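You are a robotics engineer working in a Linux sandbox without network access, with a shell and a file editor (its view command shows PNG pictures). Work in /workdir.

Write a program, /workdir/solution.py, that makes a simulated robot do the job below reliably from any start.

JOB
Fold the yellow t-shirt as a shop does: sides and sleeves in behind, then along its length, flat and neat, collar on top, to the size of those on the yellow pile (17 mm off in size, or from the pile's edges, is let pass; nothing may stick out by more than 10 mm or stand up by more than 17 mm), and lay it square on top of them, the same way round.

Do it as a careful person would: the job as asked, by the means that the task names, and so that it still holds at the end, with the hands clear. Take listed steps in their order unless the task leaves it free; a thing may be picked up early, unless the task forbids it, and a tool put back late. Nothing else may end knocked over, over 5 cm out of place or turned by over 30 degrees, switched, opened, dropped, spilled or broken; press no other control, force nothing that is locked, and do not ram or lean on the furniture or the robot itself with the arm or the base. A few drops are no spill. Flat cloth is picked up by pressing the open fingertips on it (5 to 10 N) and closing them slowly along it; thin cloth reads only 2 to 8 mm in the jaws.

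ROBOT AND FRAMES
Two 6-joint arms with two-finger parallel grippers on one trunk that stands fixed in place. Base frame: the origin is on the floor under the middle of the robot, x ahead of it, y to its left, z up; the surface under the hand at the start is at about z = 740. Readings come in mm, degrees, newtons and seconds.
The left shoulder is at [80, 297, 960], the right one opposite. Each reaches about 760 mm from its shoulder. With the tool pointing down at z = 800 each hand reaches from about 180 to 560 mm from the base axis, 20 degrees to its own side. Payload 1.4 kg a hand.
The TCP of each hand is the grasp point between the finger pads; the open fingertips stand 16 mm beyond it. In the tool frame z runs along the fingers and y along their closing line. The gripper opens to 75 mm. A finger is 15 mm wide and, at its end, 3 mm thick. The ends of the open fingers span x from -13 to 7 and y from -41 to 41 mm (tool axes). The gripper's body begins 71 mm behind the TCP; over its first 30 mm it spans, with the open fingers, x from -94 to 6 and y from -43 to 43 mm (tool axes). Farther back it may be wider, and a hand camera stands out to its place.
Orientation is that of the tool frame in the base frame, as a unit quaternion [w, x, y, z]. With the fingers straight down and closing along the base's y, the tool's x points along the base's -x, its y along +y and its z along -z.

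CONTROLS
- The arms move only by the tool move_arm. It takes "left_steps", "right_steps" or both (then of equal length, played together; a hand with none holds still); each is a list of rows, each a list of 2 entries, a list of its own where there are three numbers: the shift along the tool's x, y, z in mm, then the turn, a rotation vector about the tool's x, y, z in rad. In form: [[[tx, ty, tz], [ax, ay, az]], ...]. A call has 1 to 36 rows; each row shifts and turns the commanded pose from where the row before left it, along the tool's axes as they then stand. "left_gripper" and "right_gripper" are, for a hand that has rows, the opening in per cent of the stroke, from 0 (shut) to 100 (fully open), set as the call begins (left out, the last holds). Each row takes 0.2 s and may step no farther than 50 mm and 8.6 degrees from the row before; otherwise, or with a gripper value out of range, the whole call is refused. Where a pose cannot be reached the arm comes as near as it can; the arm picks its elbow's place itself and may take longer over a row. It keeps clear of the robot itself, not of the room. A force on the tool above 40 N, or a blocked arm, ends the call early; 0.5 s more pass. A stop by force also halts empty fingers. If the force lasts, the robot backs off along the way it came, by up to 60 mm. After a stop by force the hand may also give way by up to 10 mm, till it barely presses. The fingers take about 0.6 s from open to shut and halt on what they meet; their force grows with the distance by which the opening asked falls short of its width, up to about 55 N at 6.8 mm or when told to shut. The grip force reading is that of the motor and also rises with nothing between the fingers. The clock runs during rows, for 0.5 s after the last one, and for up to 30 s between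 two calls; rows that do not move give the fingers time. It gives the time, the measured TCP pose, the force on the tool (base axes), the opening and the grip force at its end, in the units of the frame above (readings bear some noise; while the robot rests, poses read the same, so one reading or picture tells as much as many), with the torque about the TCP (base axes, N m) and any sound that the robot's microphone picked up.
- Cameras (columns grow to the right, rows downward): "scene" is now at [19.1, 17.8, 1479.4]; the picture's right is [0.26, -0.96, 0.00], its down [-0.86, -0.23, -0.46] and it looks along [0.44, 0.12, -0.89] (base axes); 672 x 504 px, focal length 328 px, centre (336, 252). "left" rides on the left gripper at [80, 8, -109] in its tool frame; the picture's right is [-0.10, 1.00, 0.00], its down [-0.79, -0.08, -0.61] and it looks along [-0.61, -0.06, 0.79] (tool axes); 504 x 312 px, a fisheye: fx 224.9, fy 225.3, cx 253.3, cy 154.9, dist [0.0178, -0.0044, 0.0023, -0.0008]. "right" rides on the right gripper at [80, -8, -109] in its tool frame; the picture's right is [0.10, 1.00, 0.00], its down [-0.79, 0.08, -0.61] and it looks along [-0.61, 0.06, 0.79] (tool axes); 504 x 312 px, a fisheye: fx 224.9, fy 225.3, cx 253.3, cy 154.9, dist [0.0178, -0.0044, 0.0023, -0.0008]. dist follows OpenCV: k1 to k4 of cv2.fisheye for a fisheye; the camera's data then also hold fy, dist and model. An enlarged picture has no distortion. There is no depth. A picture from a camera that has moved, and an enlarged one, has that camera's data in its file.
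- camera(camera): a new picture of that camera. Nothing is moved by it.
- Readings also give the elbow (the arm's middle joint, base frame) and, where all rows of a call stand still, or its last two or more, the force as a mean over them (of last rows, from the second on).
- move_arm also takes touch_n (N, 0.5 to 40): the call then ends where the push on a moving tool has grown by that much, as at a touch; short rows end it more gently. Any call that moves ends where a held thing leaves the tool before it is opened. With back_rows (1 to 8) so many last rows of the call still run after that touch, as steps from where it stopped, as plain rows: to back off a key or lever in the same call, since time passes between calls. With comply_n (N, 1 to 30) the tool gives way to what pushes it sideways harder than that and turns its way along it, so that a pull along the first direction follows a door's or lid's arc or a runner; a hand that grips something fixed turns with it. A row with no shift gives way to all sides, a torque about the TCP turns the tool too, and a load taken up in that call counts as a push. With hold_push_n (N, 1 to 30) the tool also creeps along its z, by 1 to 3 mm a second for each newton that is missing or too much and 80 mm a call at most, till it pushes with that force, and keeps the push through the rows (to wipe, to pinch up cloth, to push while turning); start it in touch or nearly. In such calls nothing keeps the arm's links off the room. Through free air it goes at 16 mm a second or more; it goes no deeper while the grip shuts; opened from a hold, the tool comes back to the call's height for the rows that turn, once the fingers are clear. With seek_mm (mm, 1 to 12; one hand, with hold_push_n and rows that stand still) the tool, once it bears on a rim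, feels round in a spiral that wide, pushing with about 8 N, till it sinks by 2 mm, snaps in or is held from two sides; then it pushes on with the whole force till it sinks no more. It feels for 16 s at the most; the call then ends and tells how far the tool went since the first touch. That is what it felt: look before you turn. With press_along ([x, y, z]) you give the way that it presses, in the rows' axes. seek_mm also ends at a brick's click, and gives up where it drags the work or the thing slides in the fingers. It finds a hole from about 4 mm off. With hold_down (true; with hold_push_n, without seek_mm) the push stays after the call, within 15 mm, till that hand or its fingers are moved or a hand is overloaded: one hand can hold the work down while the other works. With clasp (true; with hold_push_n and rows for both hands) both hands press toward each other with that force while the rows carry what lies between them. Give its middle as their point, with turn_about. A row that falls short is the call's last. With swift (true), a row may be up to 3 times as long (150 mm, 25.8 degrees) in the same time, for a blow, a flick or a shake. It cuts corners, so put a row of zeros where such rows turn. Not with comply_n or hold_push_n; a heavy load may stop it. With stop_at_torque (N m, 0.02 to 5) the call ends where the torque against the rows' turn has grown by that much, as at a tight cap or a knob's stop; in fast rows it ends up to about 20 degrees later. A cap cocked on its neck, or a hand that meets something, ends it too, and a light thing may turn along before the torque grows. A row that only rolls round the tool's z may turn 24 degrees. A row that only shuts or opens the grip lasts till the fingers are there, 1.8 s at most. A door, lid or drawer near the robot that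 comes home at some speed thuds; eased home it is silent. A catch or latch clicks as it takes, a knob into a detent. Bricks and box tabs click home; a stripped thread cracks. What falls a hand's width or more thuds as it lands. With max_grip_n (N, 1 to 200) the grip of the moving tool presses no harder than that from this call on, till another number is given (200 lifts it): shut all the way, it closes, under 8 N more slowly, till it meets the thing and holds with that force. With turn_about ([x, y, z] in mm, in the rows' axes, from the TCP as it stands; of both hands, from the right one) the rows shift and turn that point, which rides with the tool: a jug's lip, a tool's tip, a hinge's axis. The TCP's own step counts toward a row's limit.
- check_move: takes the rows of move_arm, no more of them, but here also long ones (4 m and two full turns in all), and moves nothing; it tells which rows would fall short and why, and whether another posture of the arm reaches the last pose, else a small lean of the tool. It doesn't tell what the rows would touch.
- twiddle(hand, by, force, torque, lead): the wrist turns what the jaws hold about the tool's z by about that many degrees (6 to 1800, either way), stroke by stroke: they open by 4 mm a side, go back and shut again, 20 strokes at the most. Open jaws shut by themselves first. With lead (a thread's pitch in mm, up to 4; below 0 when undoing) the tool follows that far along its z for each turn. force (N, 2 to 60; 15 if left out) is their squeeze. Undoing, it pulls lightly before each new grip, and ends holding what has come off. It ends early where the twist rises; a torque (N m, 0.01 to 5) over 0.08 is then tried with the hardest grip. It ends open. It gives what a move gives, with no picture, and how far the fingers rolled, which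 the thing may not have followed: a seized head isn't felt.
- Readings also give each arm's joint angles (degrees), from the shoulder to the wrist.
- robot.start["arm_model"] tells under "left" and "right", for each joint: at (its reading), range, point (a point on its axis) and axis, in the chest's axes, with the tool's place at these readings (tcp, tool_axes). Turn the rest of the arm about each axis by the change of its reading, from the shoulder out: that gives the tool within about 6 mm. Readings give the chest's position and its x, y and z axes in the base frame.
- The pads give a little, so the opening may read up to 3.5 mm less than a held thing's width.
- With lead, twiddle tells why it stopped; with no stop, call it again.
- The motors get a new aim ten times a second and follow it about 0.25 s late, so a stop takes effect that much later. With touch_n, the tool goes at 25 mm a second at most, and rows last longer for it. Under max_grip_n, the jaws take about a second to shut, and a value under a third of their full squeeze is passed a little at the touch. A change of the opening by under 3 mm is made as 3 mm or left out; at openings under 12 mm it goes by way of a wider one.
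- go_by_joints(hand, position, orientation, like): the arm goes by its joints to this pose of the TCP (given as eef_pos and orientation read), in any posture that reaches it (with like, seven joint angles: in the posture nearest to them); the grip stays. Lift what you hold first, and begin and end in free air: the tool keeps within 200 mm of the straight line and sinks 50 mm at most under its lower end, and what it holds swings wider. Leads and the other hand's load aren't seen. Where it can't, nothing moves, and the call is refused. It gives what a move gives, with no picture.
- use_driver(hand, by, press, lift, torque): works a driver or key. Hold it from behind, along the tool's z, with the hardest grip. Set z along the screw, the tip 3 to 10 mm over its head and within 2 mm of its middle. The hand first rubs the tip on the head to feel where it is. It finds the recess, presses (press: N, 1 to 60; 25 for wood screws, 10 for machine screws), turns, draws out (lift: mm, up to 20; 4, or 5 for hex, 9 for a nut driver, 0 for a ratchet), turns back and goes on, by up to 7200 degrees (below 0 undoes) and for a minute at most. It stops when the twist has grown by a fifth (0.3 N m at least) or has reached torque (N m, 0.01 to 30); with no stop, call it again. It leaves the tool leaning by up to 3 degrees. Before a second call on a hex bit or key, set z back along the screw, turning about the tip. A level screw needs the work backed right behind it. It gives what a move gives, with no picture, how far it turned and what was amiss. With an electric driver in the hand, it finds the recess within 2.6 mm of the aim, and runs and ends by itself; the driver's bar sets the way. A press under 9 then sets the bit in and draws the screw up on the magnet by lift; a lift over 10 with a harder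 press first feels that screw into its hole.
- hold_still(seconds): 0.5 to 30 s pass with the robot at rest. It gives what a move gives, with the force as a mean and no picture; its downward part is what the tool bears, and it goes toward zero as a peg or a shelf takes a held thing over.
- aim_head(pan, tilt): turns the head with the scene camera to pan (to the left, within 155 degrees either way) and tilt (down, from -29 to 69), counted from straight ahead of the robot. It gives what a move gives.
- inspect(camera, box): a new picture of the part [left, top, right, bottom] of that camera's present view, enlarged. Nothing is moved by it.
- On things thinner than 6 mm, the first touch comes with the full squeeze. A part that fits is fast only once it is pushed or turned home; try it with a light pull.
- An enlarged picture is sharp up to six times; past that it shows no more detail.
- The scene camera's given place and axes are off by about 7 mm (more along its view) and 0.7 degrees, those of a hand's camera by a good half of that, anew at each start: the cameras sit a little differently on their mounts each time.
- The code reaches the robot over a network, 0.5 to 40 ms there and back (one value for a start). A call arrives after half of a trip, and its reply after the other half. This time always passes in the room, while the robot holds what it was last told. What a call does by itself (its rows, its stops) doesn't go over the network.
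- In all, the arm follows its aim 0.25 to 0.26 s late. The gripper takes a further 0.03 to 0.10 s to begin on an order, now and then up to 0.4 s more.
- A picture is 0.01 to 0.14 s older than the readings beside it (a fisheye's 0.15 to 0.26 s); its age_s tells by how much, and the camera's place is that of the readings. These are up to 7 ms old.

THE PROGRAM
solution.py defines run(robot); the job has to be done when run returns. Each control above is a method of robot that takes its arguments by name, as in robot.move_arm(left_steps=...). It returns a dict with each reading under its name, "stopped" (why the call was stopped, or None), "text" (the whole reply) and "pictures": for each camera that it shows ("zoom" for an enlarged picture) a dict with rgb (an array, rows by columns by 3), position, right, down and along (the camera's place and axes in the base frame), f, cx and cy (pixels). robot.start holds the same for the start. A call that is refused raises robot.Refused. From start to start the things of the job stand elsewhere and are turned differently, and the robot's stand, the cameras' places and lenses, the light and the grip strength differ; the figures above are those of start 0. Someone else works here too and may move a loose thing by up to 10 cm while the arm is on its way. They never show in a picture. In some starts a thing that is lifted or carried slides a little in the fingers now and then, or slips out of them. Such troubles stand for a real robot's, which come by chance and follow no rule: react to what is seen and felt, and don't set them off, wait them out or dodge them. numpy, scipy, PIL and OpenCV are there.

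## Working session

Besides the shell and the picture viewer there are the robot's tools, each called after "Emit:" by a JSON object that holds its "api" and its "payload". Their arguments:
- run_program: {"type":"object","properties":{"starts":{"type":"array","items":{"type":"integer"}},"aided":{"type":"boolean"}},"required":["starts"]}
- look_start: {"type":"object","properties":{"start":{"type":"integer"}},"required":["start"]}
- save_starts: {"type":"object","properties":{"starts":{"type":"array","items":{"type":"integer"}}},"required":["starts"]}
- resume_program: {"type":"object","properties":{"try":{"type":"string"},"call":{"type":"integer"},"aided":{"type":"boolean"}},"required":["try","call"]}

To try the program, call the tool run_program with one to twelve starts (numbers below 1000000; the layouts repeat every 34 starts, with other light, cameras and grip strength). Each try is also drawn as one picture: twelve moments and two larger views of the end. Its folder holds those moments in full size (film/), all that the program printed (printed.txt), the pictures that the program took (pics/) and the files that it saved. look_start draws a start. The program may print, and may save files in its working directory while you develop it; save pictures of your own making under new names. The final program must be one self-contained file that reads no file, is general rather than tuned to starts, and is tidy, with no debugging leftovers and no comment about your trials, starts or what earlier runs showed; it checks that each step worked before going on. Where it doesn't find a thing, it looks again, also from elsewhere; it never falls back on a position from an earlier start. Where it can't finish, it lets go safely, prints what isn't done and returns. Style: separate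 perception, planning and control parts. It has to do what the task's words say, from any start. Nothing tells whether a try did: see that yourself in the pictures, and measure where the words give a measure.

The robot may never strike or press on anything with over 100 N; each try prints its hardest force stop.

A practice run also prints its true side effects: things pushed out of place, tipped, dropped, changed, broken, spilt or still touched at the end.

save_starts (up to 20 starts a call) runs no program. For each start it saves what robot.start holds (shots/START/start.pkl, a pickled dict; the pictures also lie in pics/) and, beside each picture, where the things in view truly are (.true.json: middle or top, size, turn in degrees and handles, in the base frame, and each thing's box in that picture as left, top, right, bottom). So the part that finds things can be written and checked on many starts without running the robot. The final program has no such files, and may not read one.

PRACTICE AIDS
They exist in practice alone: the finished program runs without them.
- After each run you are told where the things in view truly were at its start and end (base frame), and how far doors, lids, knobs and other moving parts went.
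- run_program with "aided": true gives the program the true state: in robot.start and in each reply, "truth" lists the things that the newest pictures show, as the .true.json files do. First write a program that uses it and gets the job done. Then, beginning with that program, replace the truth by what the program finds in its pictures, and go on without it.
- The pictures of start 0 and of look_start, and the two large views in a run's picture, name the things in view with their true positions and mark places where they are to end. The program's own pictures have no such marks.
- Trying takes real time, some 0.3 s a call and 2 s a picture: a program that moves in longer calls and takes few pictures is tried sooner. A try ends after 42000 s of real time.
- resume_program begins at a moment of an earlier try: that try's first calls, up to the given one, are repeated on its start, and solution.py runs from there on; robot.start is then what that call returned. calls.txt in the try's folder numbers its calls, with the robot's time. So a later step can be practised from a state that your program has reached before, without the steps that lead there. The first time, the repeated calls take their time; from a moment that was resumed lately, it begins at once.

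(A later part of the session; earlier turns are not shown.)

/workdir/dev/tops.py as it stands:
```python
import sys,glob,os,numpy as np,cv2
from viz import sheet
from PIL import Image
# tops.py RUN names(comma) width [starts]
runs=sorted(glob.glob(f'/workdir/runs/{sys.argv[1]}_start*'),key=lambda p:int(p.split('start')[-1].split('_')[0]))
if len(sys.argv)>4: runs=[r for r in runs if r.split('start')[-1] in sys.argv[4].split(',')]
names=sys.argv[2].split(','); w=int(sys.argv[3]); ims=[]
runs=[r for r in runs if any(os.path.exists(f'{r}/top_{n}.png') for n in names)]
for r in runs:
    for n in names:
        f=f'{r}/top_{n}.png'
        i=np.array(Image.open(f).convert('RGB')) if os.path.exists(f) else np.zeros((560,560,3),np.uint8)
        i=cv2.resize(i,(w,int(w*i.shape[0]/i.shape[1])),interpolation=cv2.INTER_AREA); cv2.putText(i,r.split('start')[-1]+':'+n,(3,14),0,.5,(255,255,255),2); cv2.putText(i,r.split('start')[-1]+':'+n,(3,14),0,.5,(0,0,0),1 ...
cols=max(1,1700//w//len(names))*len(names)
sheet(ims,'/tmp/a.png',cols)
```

Emit:
{"api": "run_program", "payload": {"starts": [0,39,76,113,150,187,225,261,299,336,372,376], "aided": true}}

```text
start 0: the program ran to its end; ended at 199 s after 117 calls; force stops 1, the hardest at 40 N; side effects: none; picture: runs/022_start0/film.png
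truly, at the start (base frame, mm): yellow t-shirt middle [487.0, 161.0, 742.0], its own corners (two of the hem, then the upper outer ends) [[270.0, 345.0, 742.0], [243.0, 13.0, 742.0], [581.0, -100.0, 743.0], [621.0, 403.0, 743.0]], the middle of its top edge [689.0, 145.0, 742.0], 100% lying open; folded yellow t-shirt middle [367.0, -370.0, 771.0], turned -70.0 degrees; folded yellow t-shirt middle [375.0, -361.0, 750.0], turned -72.0 degrees
truly, at the end (base frame, mm): yellow t-shirt middle [347.0, -367.0, 799.0], its own corners (two of the hem, then the upper outer ends) [[360.0, -301.0, 783.0], [410.0, -397.0, 783.0], [377.0, -307.0, 805.0], [274.0, -294.0, 798.0]], the middle of its top edge [429.0, -334.0, 783.0], 25% lying open; folded yellow t-shirt middle [367.0, -370.0, 771.0], turned -70.0 degrees; folded yellow t-shirt middle [375.0, -361.0, 750.0], turned -72.0 degrees

start 39: the program ran to its end; ended at 254 s after 155 calls; force stops 0; side effects: paw pile was pushed out of place; picture: runs/022_start39/film.png
truly, at the start (base frame, mm): yellow t-shirt middle [453.0, -51.0, 742.0], its own corners (two of the hem, then the upper outer ends) [[182.0, 38.0, 742.0], [282.0, -280.0, 742.0], [637.0, -257.0, 742.0], [486.0, 224.0, 743.0]], the middle of its top edge [646.0, 10.0, 742.0], 100% lying open; folded yellow t-shirt middle [370.0, -526.0, 771.0], turned -108.0 degrees; folded yellow t-shirt middle [379.0, -524.0, 750.0], turned -110.0 degrees
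truly, at the end (base frame, mm): yellow t-shirt middle [360.0, -303.0, 800.0], its own corners (two of the hem, then the upper outer ends) [[455.0, -269.0, 783.0], [474.0, -335.0, 783.0], [389.0, -283.0, 807.0], [372.0, -344.0, 806.0]], the middle of its top edge [390.0, -255.0, 831.0], 23% lying open; folded yellow t-shirt middle [402.0, -311.0, 771.0], turned -83.0 degrees

start 76: the program ran to its end; ended at 212 s after 121 calls; force stops 0; side effects: none; picture: runs/022_start76/film.png
truly, at the start (base frame, mm): yellow t-shirt middle [516.0, 96.0, 742.0], its own corners (two of the hem, then the upper outer ends) [[279.0, 254.0, 742.0], [291.0, -78.0, 742.0], [640.0, -151.0, 743.0], [621.0, 353.0, 743.0]], the middle of its top edge [719.0, 104.0, 742.0], 100% lying open; folded yellow t-shirt middle [396.0, -349.0, 771.0], turned -90.0 degrees; folded yellow t-shirt middle [406.0, -346.0, 750.0], turned -92.0 degrees
truly, at the end (base frame, mm): yellow t-shirt middle [366.0, -300.0, 801.0], its own corners (two of the hem, then the upper outer ends) [[434.0, -307.0, 783.0], [472.0, -348.0, 783.0], [371.0, -217.0, 783.0], [345.0, -211.0, 769.0]], the middle of its top edge [446.0, -224.0, 783.0], 23% lying open

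start 113: the program ran to its end; ended at 243 s after 148 calls; force stops 0; side effects: paw pile was pushed out of place; picture: runs/022_start113/film.png
truly, at the start (base frame, mm): yellow t-shirt middle [481.0, 33.0, 742.0], its own corners (two of the hem, then the upper outer ends) [[203.0, 99.0, 742.0], [330.0, -209.0, 742.0], [683.0, -156.0, 743.0], [490.0, 310.0, 743.0]], the middle of its top edge [668.0, 111.0, 742.0], 100% lying open; folded yellow t-shirt middle [409.0, -442.0, 771.0], turned -107.0 degrees; folded yellow t-shirt middle [418.0, -441.0, 750.0], turned -109.0 degrees
truly, at the end (base frame, mm): yellow t-shirt middle [424.0, -283.0, 798.0], its own corners (two of the hem, then the upper outer ends) [[527.0, -193.0, 798.0], [508.0, -276.0, 802.0], [447.0, -223.0, 797.0], [397.0, -280.0, 786.0]], the middle of its top edge [437.0, -246.0, 831.0], 25% lying open

start 150: the program ran to its end; ended at 198 s after 110 calls; force stops 0; side effects: none; picture: runs/022_start150/film.png
truly, at the start (base frame, mm): yellow t-shirt middle [483.0, 10.0, 742.0], its own corners (two of the hem, then the upper outer ends) [[292.0, 222.0, 742.0], [221.0, -104.0, 742.0], [541.0, -261.0, 743.0], [649.0, 232.0, 743.0]], the middle of its top edge [681.0, -33.0, 742.0], 100% lying open; folded yellow t-shirt middle [275.0, -351.0, 771.0], turned -87.0 degrees; folded yellow t-shirt middle [286.0, -346.0, 750.0], turned -90.0 degrees
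truly, at the end (base frame, mm): yellow t-shirt middle [273.0, -350.0, 798.0], its own corners (two of the hem, then the upper outer ends) [[342.0, -295.0, 792.0], [351.0, -372.0, 785.0], [272.0, -318.0, 817.0], [278.0, -327.0, 809.0]], the middle of its top edge [366.0, -338.0, 783.0], 25% lying open; folded yellow t-shirt middle [275.0, -351.0, 771.0], turned -87.0 degrees; folded yellow t-shirt middle [286.0, -346.0, 750.0], turned -90.0 degrees

start 187: the program ran to its end; ended at 250 s after 160 calls; force stops 0; side effects: paw pile was pushed out of place; picture: runs/022_start187/film.png
truly, at the start (base frame, mm): yellow t-shirt middle [470.0, -78.0, 742.0], its own corners (two of the hem, then the upper outer ends) [[292.0, 145.0, 742.0], [202.0, -176.0, 742.0], [513.0, -352.0, 743.0], [648.0, 135.0, 743.0]], the middle of its top edge [665.0, -132.0, 742.0], 100% lying open; folded yellow t-shirt middle [371.0, -486.0, 771.0], turned -62.0 degrees; folded yellow t-shirt middle [377.0, -481.0, 750.0], turned -65.0 degrees
truly, at the end (base frame, mm): yellow t-shirt middle [333.0, -319.0, 797.0], its own corners (two of the hem, then the upper outer ends) [[428.0, -296.0, 792.0], [426.0, -332.0, 787.0], [375.0, -336.0, 787.0], [278.0, -232.0, 786.0]], the middle of its top edge [428.0, -323.0, 798.0], 25% lying open; folded yellow t-shirt middle [334.0, -310.0, 771.0], turned -93.0 degrees; folded yellow t-shirt middle [344.0, -310.0, 750.0], turned -95.0 degrees

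start 225: the program ran to its end; ended at 214 s after 122 calls; force stops 0; side effects: paw pile was pushed out of place; picture: runs/022_start225/film.png
truly, at the start (base frame, mm): yellow t-shirt middle [478.0, -16.0, 742.0], its own corners (two of the hem, then the upper outer ends) [[252.0, 158.0, 742.0], [241.0, -175.0, 742.0], [585.0, -272.0, 743.0], [601.0, 232.0, 743.0]], the middle of its top edge [681.0, -23.0, 742.0], 100% lying open; folded yellow t-shirt middle [310.0, -425.0, 771.0], turned -110.0 degrees; folded yellow t-shirt middle [319.0, -422.0, 750.0], turned -113.0 degrees
truly, at the end (base frame, mm): yellow t-shirt middle [305.0, -352.0, 802.0], its own corners (two of the hem, then the upper outer ends) [[332.0, -348.0, 783.0], [377.0, -392.0, 783.0], [317.0, -346.0, 786.0], [236.0, -319.0, 807.0]], the middle of its top edge [410.0, -301.0, 783.0], 25% lying open; folded yellow t-shirt middle [340.0, -316.0, 771.0], turned -96.0 degrees; folded yellow t-shirt middle [351.0, -318.0, 750.0], turned -98.0 degrees

start 261: the program ran to its end; ended at 236 s after 141 calls; force stops 0; side effects: none; picture: runs/022_start261/film.png
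truly, at the start (base frame, mm): yellow t-shirt middle [449.0, 26.0, 742.0], its own corners (two of the hem, then the upper outer ends) [[205.0, 174.0, 742.0], [231.0, -158.0, 742.0], [583.0, -216.0, 743.0], [543.0, 287.0, 743.0]], the middle of its top edge [651.0, 42.0, 742.0], 100% lying open; folded yellow t-shirt middle [363.0, -329.0, 771.0], turned -88.0 degrees; folded yellow t-shirt middle [373.0, -324.0, 750.0], turned -91.0 degrees
truly, at the end (base frame, mm): yellow t-shirt middle [352.0, -358.0, 797.0], its own corners (two of the hem, then the upper outer ends) [[393.0, -417.0, 783.0], [390.0, -385.0, 795.0], [385.0, -377.0, 783.0], [351.0, -232.0, 765.0]], the middle of its top edge [485.0, -329.0, 778.0], 31% lying open; folded yellow t-shirt middle [363.0, -329.0, 771.0], turned -88.0 degrees; folded yellow t-shirt middle [373.0, -324.0, 750.0], turned -91.0 degrees

start 299: the program ran to its end; ended at 209 s after 121 calls; force stops 0; side effects: paw pile was pushed out of place; picture: runs/022_start299/film.png
truly, at the start (base frame, mm): yellow t-shirt middle [541.0, -84.0, 742.0], its own corners (two of the hem, then the upper outer ends) [[292.0, 55.0, 742.0], [330.0, -276.0, 742.0], [683.0, -322.0, 743.0], [627.0, 179.0, 743.0]], the middle of its top edge [743.0, -62.0, 742.0], 100% lying open; folded yellow t-shirt middle [406.0, -446.0, 771.0], turned -90.0 degrees; folded yellow t-shirt middle [416.0, -443.0, 750.0], turned -92.0 degrees
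truly, at the end (base frame, mm): yellow t-shirt middle [403.0, -284.0, 800.0], its own corners (two of the hem, then the upper outer ends) [[475.0, -284.0, 791.0], [474.0, -304.0, 790.0], [430.0, -222.0, 806.0], [404.0, -234.0, 799.0]], the middle of its top edge [504.0, -268.0, 783.0], 23% lying open

start 336: the program ran to its end; ended at 221 s after 138 calls; force stops 0; side effects: none; picture: runs/022_start336/film.png
truly, at the start (base frame, mm): yellow t-shirt middle [510.0, 132.0, 742.0], its own corners (two of the hem, then the upper outer ends) [[265.0, 277.0, 742.0], [294.0, -54.0, 742.0], [646.0, -110.0, 743.0], [602.0, 393.0, 743.0]], the middle of its top edge [712.0, 149.0, 742.0], 100% lying open; folded yellow t-shirt middle [484.0, -344.0, 771.0], turned -110.0 degrees; folded yellow t-shirt middle [493.0, -341.0, 750.0], turned -113.0 degrees
truly, at the end (base frame, mm): yellow t-shirt middle [485.0, -310.0, 792.0], its own corners (two of the hem, then the upper outer ends) [[584.0, -301.0, 792.0], [544.0, -365.0, 783.0], [527.0, -350.0, 791.0], [441.0, -202.0, 746.0]], the middle of its top edge [592.0, -326.0, 783.0], 28% lying open

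start 372: the program ran to its end; ended at 219 s after 128 calls; force stops 0; side effects: none; picture: runs/022_start372/film.png
truly, at the start (base frame, mm): yellow t-shirt middle [504.0, 61.0, 742.0], its own corners (two of the hem, then the upper outer ends) [[228.0, 133.0, 742.0], [348.0, -177.0, 742.0], [702.0, -133.0, 743.0], [520.0, 338.0, 743.0]], the middle of its top edge [693.0, 135.0, 742.0], 100% lying open; folded yellow t-shirt middle [452.0, -307.0, 771.0], turned -102.0 degrees; folded yellow t-shirt middle [462.0, -308.0, 750.0], turned -104.0 degrees
truly, at the end (base frame, mm): yellow t-shirt middle [450.0, -278.0, 790.0], its own corners (two of the hem, then the upper outer ends) [[548.0, -200.0, 742.0], [498.0, -338.0, 795.0], [499.0, -239.0, 795.0], [453.0, -200.0, 759.0]], the middle of its top edge [510.0, -296.0, 784.0], 29% lying open

start 376: the program ran to its end; ended at 207 s after 122 calls; force stops 0; side effects: none; picture: runs/022_start376/film.png
truly, at the start (base frame, mm): yellow t-shirt middle [530.0, 106.0, 742.0], its own corners (two of the hem, then the upper outer ends) [[266.0, 215.0, 742.0], [343.0, -109.0, 742.0], [700.0, -113.0, 743.0], [584.0, 378.0, 743.0]], the middle of its top edge [727.0, 153.0, 742.0], 100% lying open; folded yellow t-shirt middle [404.0, -302.0, 771.0], turned -103.0 degrees; folded yellow t-shirt middle [414.0, -303.0, 750.0], turned -106.0 degrees
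truly, at the end (base frame, mm): yellow t-shirt middle [401.0, -286.0, 795.0], its own corners (two of the hem, then the upper outer ends) [[532.0, -278.0, 789.0], [482.0, -325.0, 788.0], [450.0, -242.0, 796.0], [348.0, -253.0, 792.0]], the middle of its top edge [501.0, -273.0, 794.0], 25% lying open
```

```bash
cd /workdir/dev; python tops.py 022 4,5,6 280
```

```text
(no output)
```

View /tmp/a.png

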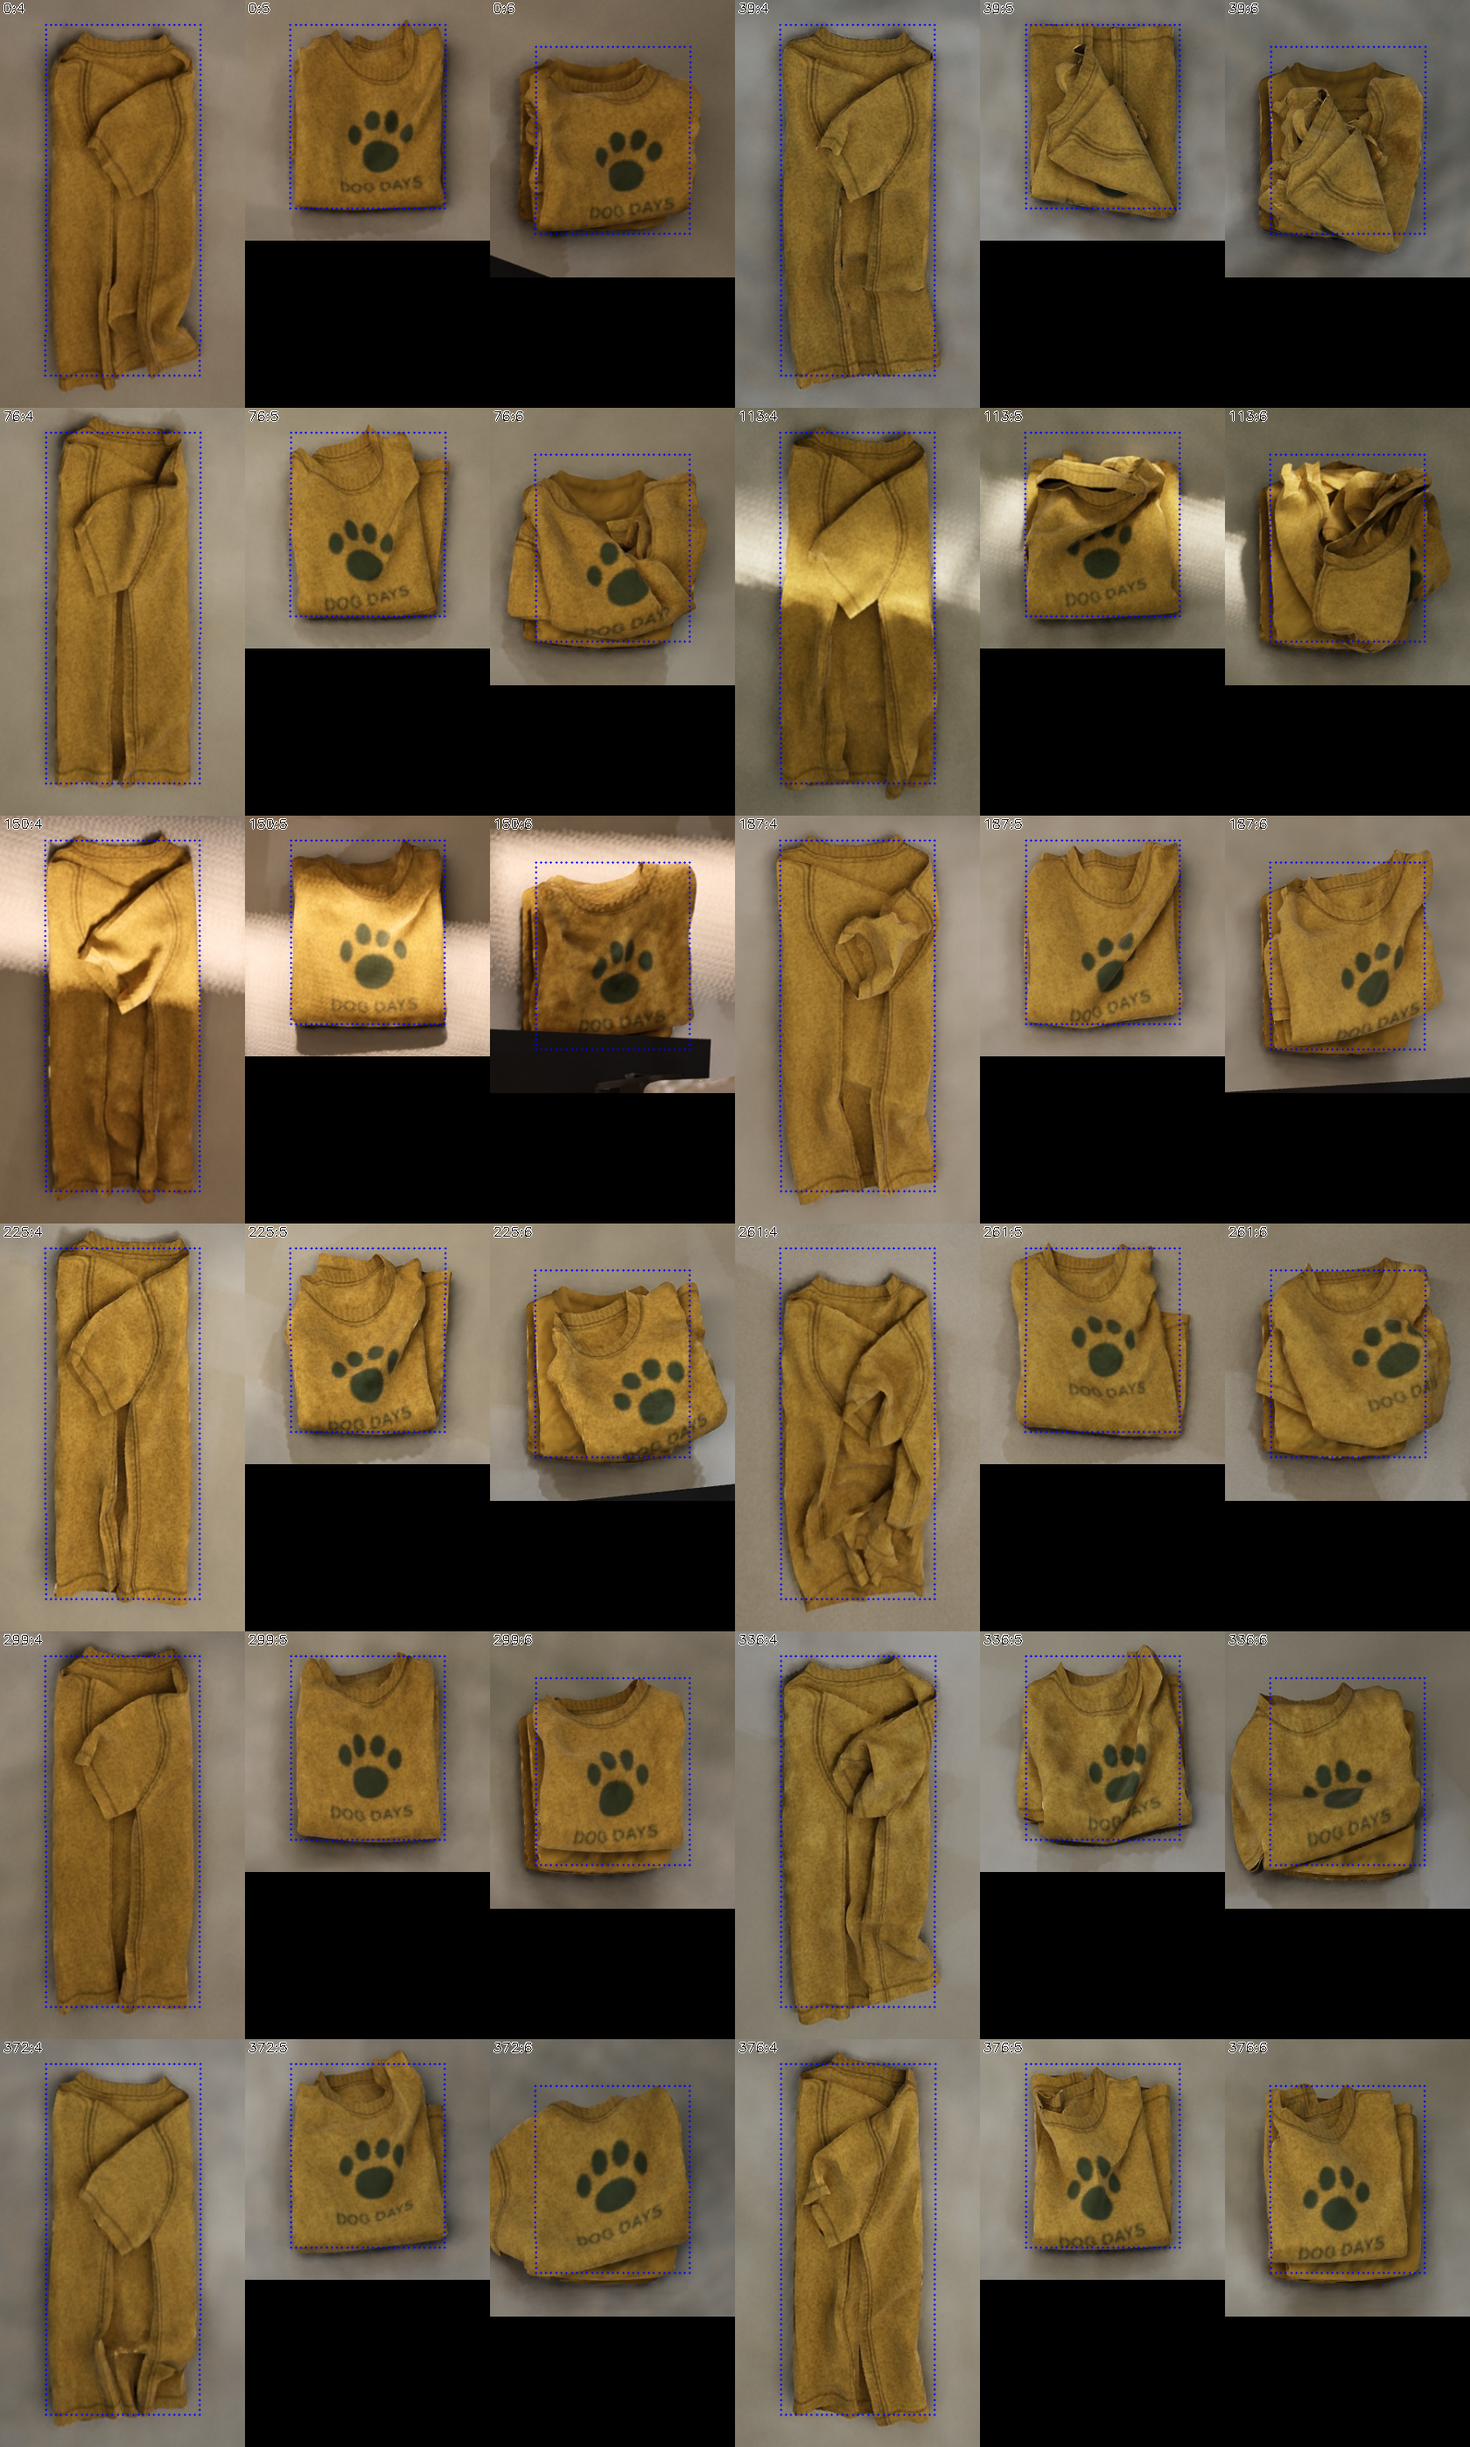

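```bash
cd /workdir/runs; for s in 0 39 76 113 150 187 225 261 299 336 372 376; do echo "== $s $(grep VARIANT 022_start$s/log.txt | cut -c9-) $(grep '^\[end' 022_start$s/log.txt | cut -c7-26)"; sed -n '1,/^5:/p' 022_start$s/log.txt | grep -E "MISSED|STOP|SHORT|hard|^[345]:|hem at|corners \{" | cut -c1-215;  sed -n '/^4:/,/^5:/p' 022_start$s/log.txt | grep landed | sed 's/np.float64//g; s/array//g'; done
```

```text
== 0 spot 85 load 5 inside 42 inset 17 turns False high3 48 at 120 pitch 25 tilt 36 tilt0 12 scoop 12 t=199.1 real=5333 ga
3: at [487.1 345.7] -90.6 shift [ -3. -14.] -0.6 left [88. 90. 90. 89. 89. 88. 87. 86. 87. 93.] right [-90. -89. -87. -90. -91. -89. -87. -87. -86. -84.] end 424 [376. 409. 426. 417. 413. 412. 412. 415. 424. 413.]
4: at [704.7 101.3] -167.5 shift [  0.5 -29.1] 3.5 left [79. 84. 85. 87. 88. 87. 85. 85. 86. 80.] right [-54. -80. -80. -86. -88. -88. -86. -86. -85. -82.] end 418 [380. 401. 417. 412. 411. 409. 409. 413. 417. 403.]
  STOP stopped in row 1 (left hand): the force on the tool passed its limit at 40 N (the readings are from after the stop); the commanded pose is now the measured one
  corners {'left': (400.5, -68.5), 'right': (402.0, 69.0)} got {'left': array([403.2, -70.6]), 'right': array([385.6,  67.8])}
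  hem at -6.0 sides [np.float64(101.0), np.float64(-75.0)]
5: at [315.    5.7] 11.1 shift [2. 4.] -1.4 left [88. 88. 88. 94. 92. 92. 88. 88. 89.] right [-94. -90. -90. -89. -88. -89. -89. -88. -90.] end 224 [220. 213. 223. 218. 206. 205. 204. 211. 210. 206.]
  landed {'right': (([ 6. ,  0.8, -6.7]), 3.6, (9.8))}
  landed {'left': (([-17.8,  -1.7,  -6.6]), 1.5, (1.4))}
== 39 spot 105 load 5 inside 32 inset 26 turns True high3 48 at 145 pitch 15 tilt 36 tilt0 12 scoop 20 t=253.9 real=6017 ga
3: at [492.1 351.9] -92.9 shift [ -3.  -18.5] 1.0 left [91. 91. 90. 90. 90. 89. 90. 89. 93. 98.] right [-88. -89. -92. -91. -91. -90. -89. -90. -90. -89.] end 433 [413. 421. 433. 424. 421. 421. 421. 426. 434. 421.]
4: at [699.9  78.1] -170.0 shift [ 9. -7.] 1.0 left [75. 82. 85. 88. 90. 91. 89. 87. 89. 91.] right [-96. -94. -88. -83. -86. -87. -88. -90. -91. -90.] end 424 [399. 408. 415. 411. 412. 411. 414. 420. 420. 412.]
  MISSED ['left']
  MISSED ['right']
  MISSED ['right']
  MISSED ['right']
  corners {'left': (410.0, -66.0), 'right': (412.0, 74.0)} got {'left': array([396.1, -75.5]), 'right': array([414. ,  68.7])}
  STOP stopped in row 5 (right hand): the held thing left the tool; the commanded pose is now the measured one
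  hem at -60.0 sides [np.float64(74.0), np.float64(-102.0)]
5: at [337.   41.2] 8.0 shift [31.  26.9] -2.1 left [62. 89. 88. 89. 89. 87. 87. 89. 89.] right [-89. -89. -89. -87. -87. -88. -88. -88. -87.] end 226 [219. 223. 222. 220. 221. 222. 226. 225. 224. 225.]
  landed {'left': (([-4.3,  6.4,  2. ]), 0.0, (11.1))}
  landed {'left': (([3.4, 7.6, 2.9]), 3.7, (13.3))}
  landed {'right': (([-22.4, -11.3,  -5. ]), 0.0, (15.6))}
  landed {'right': (([-15.7,  -5.3,  -4.8]), 0.0, (12.7))}
  landed {'right': (([-11.8,   3.3,  -4.6]), 0.0, (15.3))}
== 76 spot 85 load 7 inside 42 inset 24 turns True high3 48 at 165 pitch 25 tilt 36 tilt0 18 scoop 12 t=212.3 real=5098 ga
3: at [507.8 343.4] -91.9 shift [ 0.  -4.9] 0.4 left [82. 84. 84. 85. 85. 86. 85. 83. 83. 83.] right [-86. -85. -82. -84. -85. -84. -84. -85. -85. -79.] end 438 [355. 434. 430. 428. 426. 427. 431. 439. 431. 426.]
4: at [714.1  77.6] -172.3 shift [-5.  -4.3] -1.3 left [82. 81. 81. 82. 81. 81. 80. 79. 78. 77.] right [-82. -80. -83. -83. -82. -79. -78. -78. -79. -75.] end 446 [146. 430. 430. 435. 436. 438. 440. 448. 435. 423.]
  hard goal miss 19 gap 31 r [304. -38. 736.] q [ 42.  25. 135.   0.  69. -53.]
  hard goal miss 33 gap 29 r [304. -38. 731.] q [ 43.  27. 134.   1.  71. -54.]
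  corners {'left': (429.0, -53.0), 'right': (431.0, 60.0)} got {'left': array([411.3, -55.3]), 'right': array([423.3,  64.1])}
  hem at 24.0 sides [np.float64(106.0), np.float64(-56.0)]
5: at [296.4  -1. ] 12.0 shift [ 18.  -21.9] 4.3 left [85. 83. 85. 89. 91. 95. 96. 95. 95.] right [-83. -84. -87. -88. -91. -92. -93. -94. -97.] end 228 [192. 189. 212. 222. 220. 231. 216. 211. 207. 196.]
  landed {'left': (([ 3.5, -0. , -0.5]), 4.0, (11.4))}
  landed {'right': (([-0.7, -4.3, -6. ]), 2.2, (8.0))}
== 113 spot 105 load 7 inside 32 inset 17 turns True high3 48 at 185 pitch 25 tilt 30 tilt0 12 scoop 20 t=243.4 real=5804 ga
3: at [496.9 346.6] -90.3 shift [  1.  -18.8] 1.2 left [89. 89. 90. 91. 92. 93. 90. 86. 84. 86.] right [-82. -80. -89. -94. -93. -91. -88. -87. -86. -84.] end 441 [351. 434. 434. 429. 427. 427. 430. 436. 440. 430.]
4: at [697.7  75.7] -172.9 shift [11.5 -5. ] -1.9 left [91. 93. 93. 93. 94. 95. 88. 85. 84. 83.] right [-86. -92. -95. -96. -91. -90. -87. -87. -84. -83.] end 433 [375. 420. 423. 418. 419. 419. 423. 428. 431. 420.]
  MISSED ['right']
  MISSED ['right']
  corners {'left': (420.0, -67.0), 'right': (421.0, 67.0)} got {'left': array([415.2, -74. ]), 'right': array([409.3,  64.1])}
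  hem at 16.0 sides [np.float64(101.0), np.float64(-72.0)]
5: at [309.8   9.6] 6.6 shift [14.  -3.4] -0.5 left [92. 92. 93. 95. 95. 94. 93. 93. 91.] right [-95. -94. -93. -92. -93. -94. -95. -93. -92.] end 202 [187. 189. 193. 196. 195. 190. 188. 201. 192. 192.]
  landed {'left': (([ 3.9, -0.9,  3.5]), 1.8, (11.5))}
  landed {'right': (([-21.4,  -6.8,  -5.9]), 0.0, (14.5))}
  landed {'right': (([-17.9,  -5. ,  -5.3]), 0.0, (13.1))}
  landed {'right': (([ 2.3,  3.2, -3.9]), 2.0, (12.9))}
== 150 spot 85 load 5 inside 42 inset 17 turns False high3 66 at 145 pitch 30 tilt 28 tilt0 18 scoop 20 t=197.8 real=5333 ga
3: at [500.8 339.3] -92.7 shift [  2.  -11.4] 0.1 left [87. 90. 91. 91. 91. 92. 91. 90. 92. 94.] right [-87. -88. -90. -90. -92. -93. -93. -92. -92. -90.] end 434 [414. 423. 430. 422. 419. 420. 422. 426. 434. 421.]
4: at [710.4  68.7] -173.8 shift [0.  3.9] -2.8 left [84. 87. 88. 90. 88. 89. 91. 90. 93. 92.] right [-84. -83. -86. -90. -93. -93. -92. -91. -89. -85.] end 434 [393. 421. 434. 426. 423. 422. 424. 426. 434. 423.]
  corners {'left': (421.0, -69.0), 'right': (420.0, 77.0)} got {'left': array([404.1, -71.6]), 'right': array([407.1,  74.3])}
  hem at -1.0 sides [np.float64(89.0), np.float64(-76.0)]
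5: at [320.5  24.5] 2.9 shift [17.   4.8] -3.3 left [95. 94. 93. 92. 91. 91. 90. 89. 90.] right [-94. -93. -92. -92. -91. -91. -90. -90. -89.] end 219 [211. 212. 219. 206. 198. 194. 195. 196. 205. 201.]
  landed {'right': (([ 3.9,  3.4, -2.5]), 3.2, (8.5))}
  landed {'left': (([ 1.6,  2.8, -0.9]), 3.2, (9.4))}
== 187 spot 105 load 5 inside 32 inset 26 turns True high3 66 at 165 pitch 10 tilt 36 tilt0 12 scoop 12 t=250.1 real=5532 ga
  SHORT ['right'] row 2 (row 2: the arm would meet the robot's body; short by 11.0 mm and 0.0 degrees)
  STOP stopped in row 3 (right hand): the force on the tool changed by as much as was asked; the commanded pose now lies on the row's line, as far along as the tool got
  SHORT ['right'] row 2 (row 2: the arm would meet the robot's body; short by 17.0 mm and 0.0 degrees)
  STOP stopped in row 3 (right hand): the force on the tool changed by as much as was asked; the commanded pose now lies on the row's line, as far along as the tool got
  SHORT ['right'] row 2 (row 2: the arm would meet the robot's body; short by 11.0 mm and 0.0 degrees)
  STOP stopped in row 1 (left hand): the force on the tool changed by as much as was asked; the commanded pose now lies on the row's line, as far along as the tool got
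  SHORT ['right'] row 1 (row 1: the arm would meet the robot's body; short by 13.0 mm and 2.0 degrees)
  STOP stopped in row 2 (left hand): the force on the tool changed by as much as was asked; the commanded pose now lies on the row's line, as far along as the tool got
  SHORT ['right'] row 1 (row 1: the arm would meet the robot's body; short by 23.0 mm and 3.0 degrees)
  STOP stopped in row 3 (right hand): the force on the tool changed by as much as was asked; the commanded pose now lies on the row's line, as far along as the tool got
3: at [503.8 354.8] -96.9 shift [ -3.  -20.7] 0.6 left [ 88.  90.  90.  91.  91.  92.  93.  95.  98. 102.] right [-88. -87. -90. -92. -93. -94. -92. -93. -99. -94.] end 442 [420. 429. 443. 433. 430. 428. 429. 432. 4
  SHORT ['right'] row 8 (row 8: the arm would meet the robot's body; short by 5.0 mm and 2.0 degrees)
  STOP stopped in row 1 (left hand): the force on the tool changed by as much as was asked; the commanded pose now lies on the row's line, as far along as the tool got
  SHORT ['right'] row 2 (row 2: the arm would meet the robot's body; short by 5.0 mm and 2.0 degrees)
  STOP stopped in row 2 (right hand): the force on the tool changed by as much as was asked; the commanded pose now lies on the row's line, as far along as the tool got
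  SHORT ['right'] row 2 (row 2: the arm would meet the robot's body; short by 9.0 mm and 6.0 degrees)
  STOP stopped in row 1 (left hand): the force on the tool changed by as much as was asked; the commanded pose now lies on the row's line, as far along as the tool got
4: at [704.7  86. ] -170.0 shift [  3. -14.] 1.0 left [76. 83. 88. 91. 93. 93. 92. 92. 96. 99.] right [-84. -91. -81. -87. -92. -92. -91. -94. -99. -91.] end 434 [410. 421. 433. 428. 425. 423. 423. 425. 429. 425.]
  corners {'left': (421.0, -68.0), 'right': (419.0, 81.0)} got {'left': array([411.6, -68.5]), 'right': array([417.8,  84.2])}
  hem at -10.0 sides [np.float64(99.0), np.float64(-71.0)]
5: at [323.8   4.6] 12.4 shift [1.  0.3] 2.4 left [94. 93. 92. 95. 95. 95. 95. 94. 94.] right [-66. -97. -93. -92. -93. -94. -96. -95. -95.] end 222 [219. 221. 218. 207. 204. 209. 210. 217. 205. 209.]
  landed {'left': (([-0.6,  1.4,  0.8]), 2.0, (8.0))}
  landed {'right': (([-7.1, -4.5, -4. ]), 2.9, (8.0))}
== 225 spot 85 load 7 inside 42 inset 24 turns True high3 66 at 165 pitch 35 tilt 28 tilt0 12 scoop 20 t=213.5 real=5338 ga
3: at [499.2 341.1] -90.8 shift [  1.  -12.8] 0.4 left [89. 88. 84. 85. 86. 83. 82. 83. 85. 87.] right [-79. -82. -84. -88. -90. -88. -83. -83. -82. -79.] end 439 [287. 436. 433. 426. 426. 426. 429. 437. 431. 420.]
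4: at [714.7  73.3] -173.1 shift [-5.  0.] -2.1 left [82. 82. 81. 82. 82. 80. 79. 79. 81. 81.] right [-78. -79. -82. -83. -83. -81. -80. -79. -79. -78.] end 447 [181. 441. 436. 435. 437. 438. 441. 448. 438. 427.]
  hard goal miss 22 gap 32 r [304. -41. 736.] q [ 42.  26. 133.   1.  69. -51.]
  hard goal miss 31 gap 31 r [304. -41. 731.] q [ 43.  27. 132.   3.  71. -51.]
  corners {'left': (436.0, -55.5), 'right': (430.0, 64.0)} got {'left': array([415. , -56.6]), 'right': array([413.2,  66.4])}
  hem at 15.0 sides [np.float64(102.0), np.float64(-58.0)]
5: at [298.5  -8.7] 15.8 shift [  8.2 -31.6] 9.0 left [84. 86. 88. 90. 95. 99. 98. 91. 84.] right [-83. -87. -89. -91. -93. -93. -96. -97. -98.] end 218 [196. 193. 208. 201. 214. 209. 211. 214. 218. 192.]
  landed {'left': (([5. , 0.8, 1.8]), 1.9, (10.9))}
  landed {'right': (([ 8. , -1.4, -3.9]), 4.0, (11.3))}
== 261 spot 105 load 7 inside 32 inset 17 turns True high3 66 at 185 pitch 35 tilt 36 tilt0 18 scoop 12 t=236.3 real=5881 ga
3: at [481.1 334.2] -88.2 shift [ 2.  -5.2] 0.4 left [86. 89. 89. 91. 93. 91. 91. 90. 89. 89.] right [-85. -89. -90. -94. -94. -89. -89. -91. -92. -92.] end 419 [395. 405. 418. 408. 407. 406. 409. 414. 417. 407.]
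  MISSED ['left']
4: at [711.7 102.5] -162.1 shift [ -6.6 -29.3] 8.9 left [70. 82. 88. 89. 90. 90. 90. 92. 88. 56.] right [-79. -79. -80. -95. -98. -96. -93. -90. -86. -54.] end 395 [367. 383. 390. 387. 382. 383. 385. 389. 394. 380.]
  MISSED ['left']
  corners {'left': (384.0, -64.0), 'right': (383.0, 63.0)} got {'left': array([369.6, -63.5]), 'right': array([376.3,  64.6])}
  hem at -4.0 sides [np.float64(115.0), np.float64(-17.0)]
5: at [341.5 -35.6] 20.9 shift [ 15.1 -17.6] 3.0 left [100. 105. 104.  99. 100. 100. 102. 107. 110.] right [ -95.  -99. -101. -102. -103. -103. -104.  -69.  -63.] end 227 [145. 153. 225. 224. 220. 214. 212. 213. 218
  landed {'left': (([-0.8,  2.1,  2.1]), 0.0, (11.3))}
  landed {'left': (([5.7, 0.5, 2.3]), 4.5, (11.7))}
  landed {'right': (([-1.7, -2.2, -3.5]), 2.5, (8.7))}
== 299 spot 85 load 5 inside 42 inset 17 turns False high3 48 at 145 pitch 25 tilt 36 tilt0 6 scoop 16 t=208.5 real=5377 ga
3: at [502.2 341.5] -92.4 shift [ -2.  -13.6] 0.7 left [82. 84. 82. 84. 84. 86. 86. 85. 85. 87.] right [-80. -79. -83. -86. -86. -85. -85. -87. -85. -79.] end 434 [350. 428. 429. 423. 423. 422. 426. 432. 429. 420.]
4: at [710.6  70.9] -173.1 shift [-0.5  1.8] -2.1 left [79. 83. 84. 84. 85. 85. 84. 82. 83. 81.] right [-79. -77. -83. -85. -86. -85. -85. -84. -82. -79.] end 439 [306. 424. 435. 428. 430. 429. 432. 437. 431. 418.]
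  corners {'left': (435.0, -63.0), 'right': (420.0, 65.0)} got {'left': array([417.2, -68.2]), 'right': array([406.4,  66.8])}
  hem at 20.0 sides [np.float64(83.0), np.float64(-78.0)]
5: at [306.8  17.9] 9.5 shift [21.4 -4.4] 2.6 left [83. 85. 86. 86. 87. 86. 86. 86. 83.] right [-87. -86. -85. -85. -86. -86. -86. -85. -85.] end 226 [186. 221. 224. 224. 211. 205. 201. 200. 216. 222.]
  landed {'right': (([ 4.6, -1. , -2.7]), 4.3, (10.1))}
  landed {'left': (([ 2.1,  5.5, -1.7]), 4.2, (9.9))}
== 336 spot 105 load 5 inside 32 inset 26 turns True high3 48 at 115 pitch 0 tilt 0 tilt0 0 scoop 0 t=221.4 real=5648 ga
3: at [488.9 345.1] -92.5 shift [ -2.  -17.6] -0.6 left [89. 90. 89. 89. 91. 91. 90. 90. 91. 95.] right [-91. -89. -86. -90. -91. -92. -89. -89. -89. -93.] end 429 [405. 414. 429. 424. 419. 415. 415. 417. 423. 418.]
  MISSED ['left']
4: at [713.1  99.5] -168.1 shift [ -7.5 -26.1] 2.9 left [77. 81. 83. 86. 89. 91. 89. 87. 89. 90.] right [-47. -94. -76. -85. -87. -87. -86. -86. -94. -94.] end 424 [398. 408. 423. 420. 418. 413. 412. 414. 420. 409.]
  MISSED ['left']
  MISSED ['left']
  corners {'left': (407.0, -69.0), 'right': (408.0, 72.0)} got {'left': array([403.4, -60.8]), 'right': array([398.4,  71.3])}
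  hem at -6.5 sides [np.float64(102.0), np.float64(-76.0)]
5: at [324.   10.6] 12.1 shift [6.  6.2] 0.2 left [ 77.  99. 104. 104. 101.  99.  95.  98.  96.] right [ -56. -107. -104. -101. -100.  -99.  -98.  -98.  -97.] end 234 [202. 220. 237. 229. 204. 201. 200. 202. 214. 20
  landed {'left': (([-28.3,   1.8,  -2.5]), 0.0, (25.0))}
  landed {'left': (([-17.3,  -1.8,  -1.8]), 0.0, (25.7))}
  landed {'left': (([-5.2, -8.9, -2.5]), 2.8, (27.2))}
  landed {'right': (([ 0.4,  0.8, -6.8]), 4.0, (8.0))}
== 372 spot 85 load 7 inside 42 inset 24 turns True high3 48 at 115 pitch 0 tilt 0 tilt0 0 scoop 0 t=219.2 real=5872 ga
3: at [485.7 343.1] -89.4 shift [ -1.  -20.7] 0.8 left [92. 92. 91. 91. 89. 88. 85. 86. 86. 88.] right [-87. -89. -91. -90. -90. -89. -88. -87. -85. -82.] end 427 [353. 409. 422. 414. 411. 412. 415. 419. 428. 418.]
  MISSED ['left']
4: at [707.4  87.9] -170.3 shift [ -0.  -15.5] 0.7 left [84. 87. 89. 90. 89. 86. 84. 84. 86. 82.] right [-74. -73. -88. -89. -88. -87. -86. -86. -82. -80.] end 418 [326. 399. 414. 405. 405. 406. 407. 412. 420. 408.]
  MISSED ['right']
  corners {'left': (407.0, -57.0), 'right': (408.0, 67.0)} got {'left': array([391.1, -61.1]), 'right': array([395.2,  65.5])}
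  hem at 11.0 sides [np.float64(125.0), np.float64(-46.0)]
5: at [316.2 -10.8] 7.4 shift [15.   7.8] -2.2 left [90. 91. 92. 94. 94. 95. 94. 89. 87.] right [-85. -94. -92. -91. -92. -92. -92. -91. -91.] end 239 [174. 193. 225. 238. 229. 217. 213. 211. 209. 200.]
  landed {'left': (([1. , 3.4, 3.4]), 3.0, (9.9))}
  landed {'right': (([-16.3,  -7.5,  -7.7]), 0.0, (11.4))}
  landed {'right': (([ 3.4,  2.2, -5.7]), 2.7, (9.9))}
== 376 spot 105 load 7 inside 32 inset 17 turns True high3 48 at 115 pitch 0 tilt 0 tilt0 0 scoop 0 t=206.6 real=5618 ga
  MISSED ['right']
3: at [495.9 349. ] -93.4 shift [ -0.  -20.3] 1.8 left [86. 85. 86. 86. 84. 83. 80. 81. 82. 81.] right [-85. -85. -84. -86. -84. -84. -83. -82. -79. -75.] end 428 [212. 423. 418. 416. 416. 418. 423. 428. 417. 412.]
  SHORT ['right'] row 9 (row 9: the arm would meet the robot's body; short by 4.0 mm and 2.0 degrees)
  STOP stopped in row 1 (left hand): the force on the tool changed by as much as was asked; the commanded pose now lies on the row's line, as far along as the tool got
  SHORT ['right'] row 1 (row 1: the arm would meet the robot's body; short by 6.0 mm and 2.0 degrees)
  STOP stopped in row 1 (left hand): the force on the tool changed by as much as was asked; the commanded pose now lies on the row's line, as far along as the tool got
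  SHORT ['right'] row 1 (row 1: the arm would meet the robot's body; short by 8.0 mm and 2.0 degrees)
  STOP stopped in row 2 (right hand): the force on the tool changed by as much as was asked; the commanded pose now lies on the row's line, as far along as the tool got
4: at [712.3  76.1] -170.4 shift [-3.  -3.1] 0.6 left [78. 78. 77. 78. 77. 76. 75. 75. 75. 73.] right [-84. -77. -72. -76. -77. -78. -78. -76. -74. -72.] end 440 [  9. 413. 422. 426. 429. 434. 439. 432. 425. 418.]
  corners {'left': (421.0, -56.0), 'right': (423.0, 57.0)} got {'left': array([409.4, -64. ]), 'right': array([406.1,  54.8])}
  hem at -4.0 sides [np.float64(99.0), np.float64(-65.0)]
5: at [318.4  -4.8] 8.6 shift [  8.  -14.4] -1.0 left [85. 83. 84. 82. 82. 82. 82. 82. 84.] right [-82. -82. -83. -82. -82. -82. -82. -82. -81.] end 217 [ 79. 199. 196. 207. 205. 215. 208. 214. 211. 212.]
  landed {'left': (([ 0.2,  6.3, -0.2]), 2.4, (10.3))}
  landed {'right': (([7.4, 3.5, 2.1]), 3.7, (12.0))}
```

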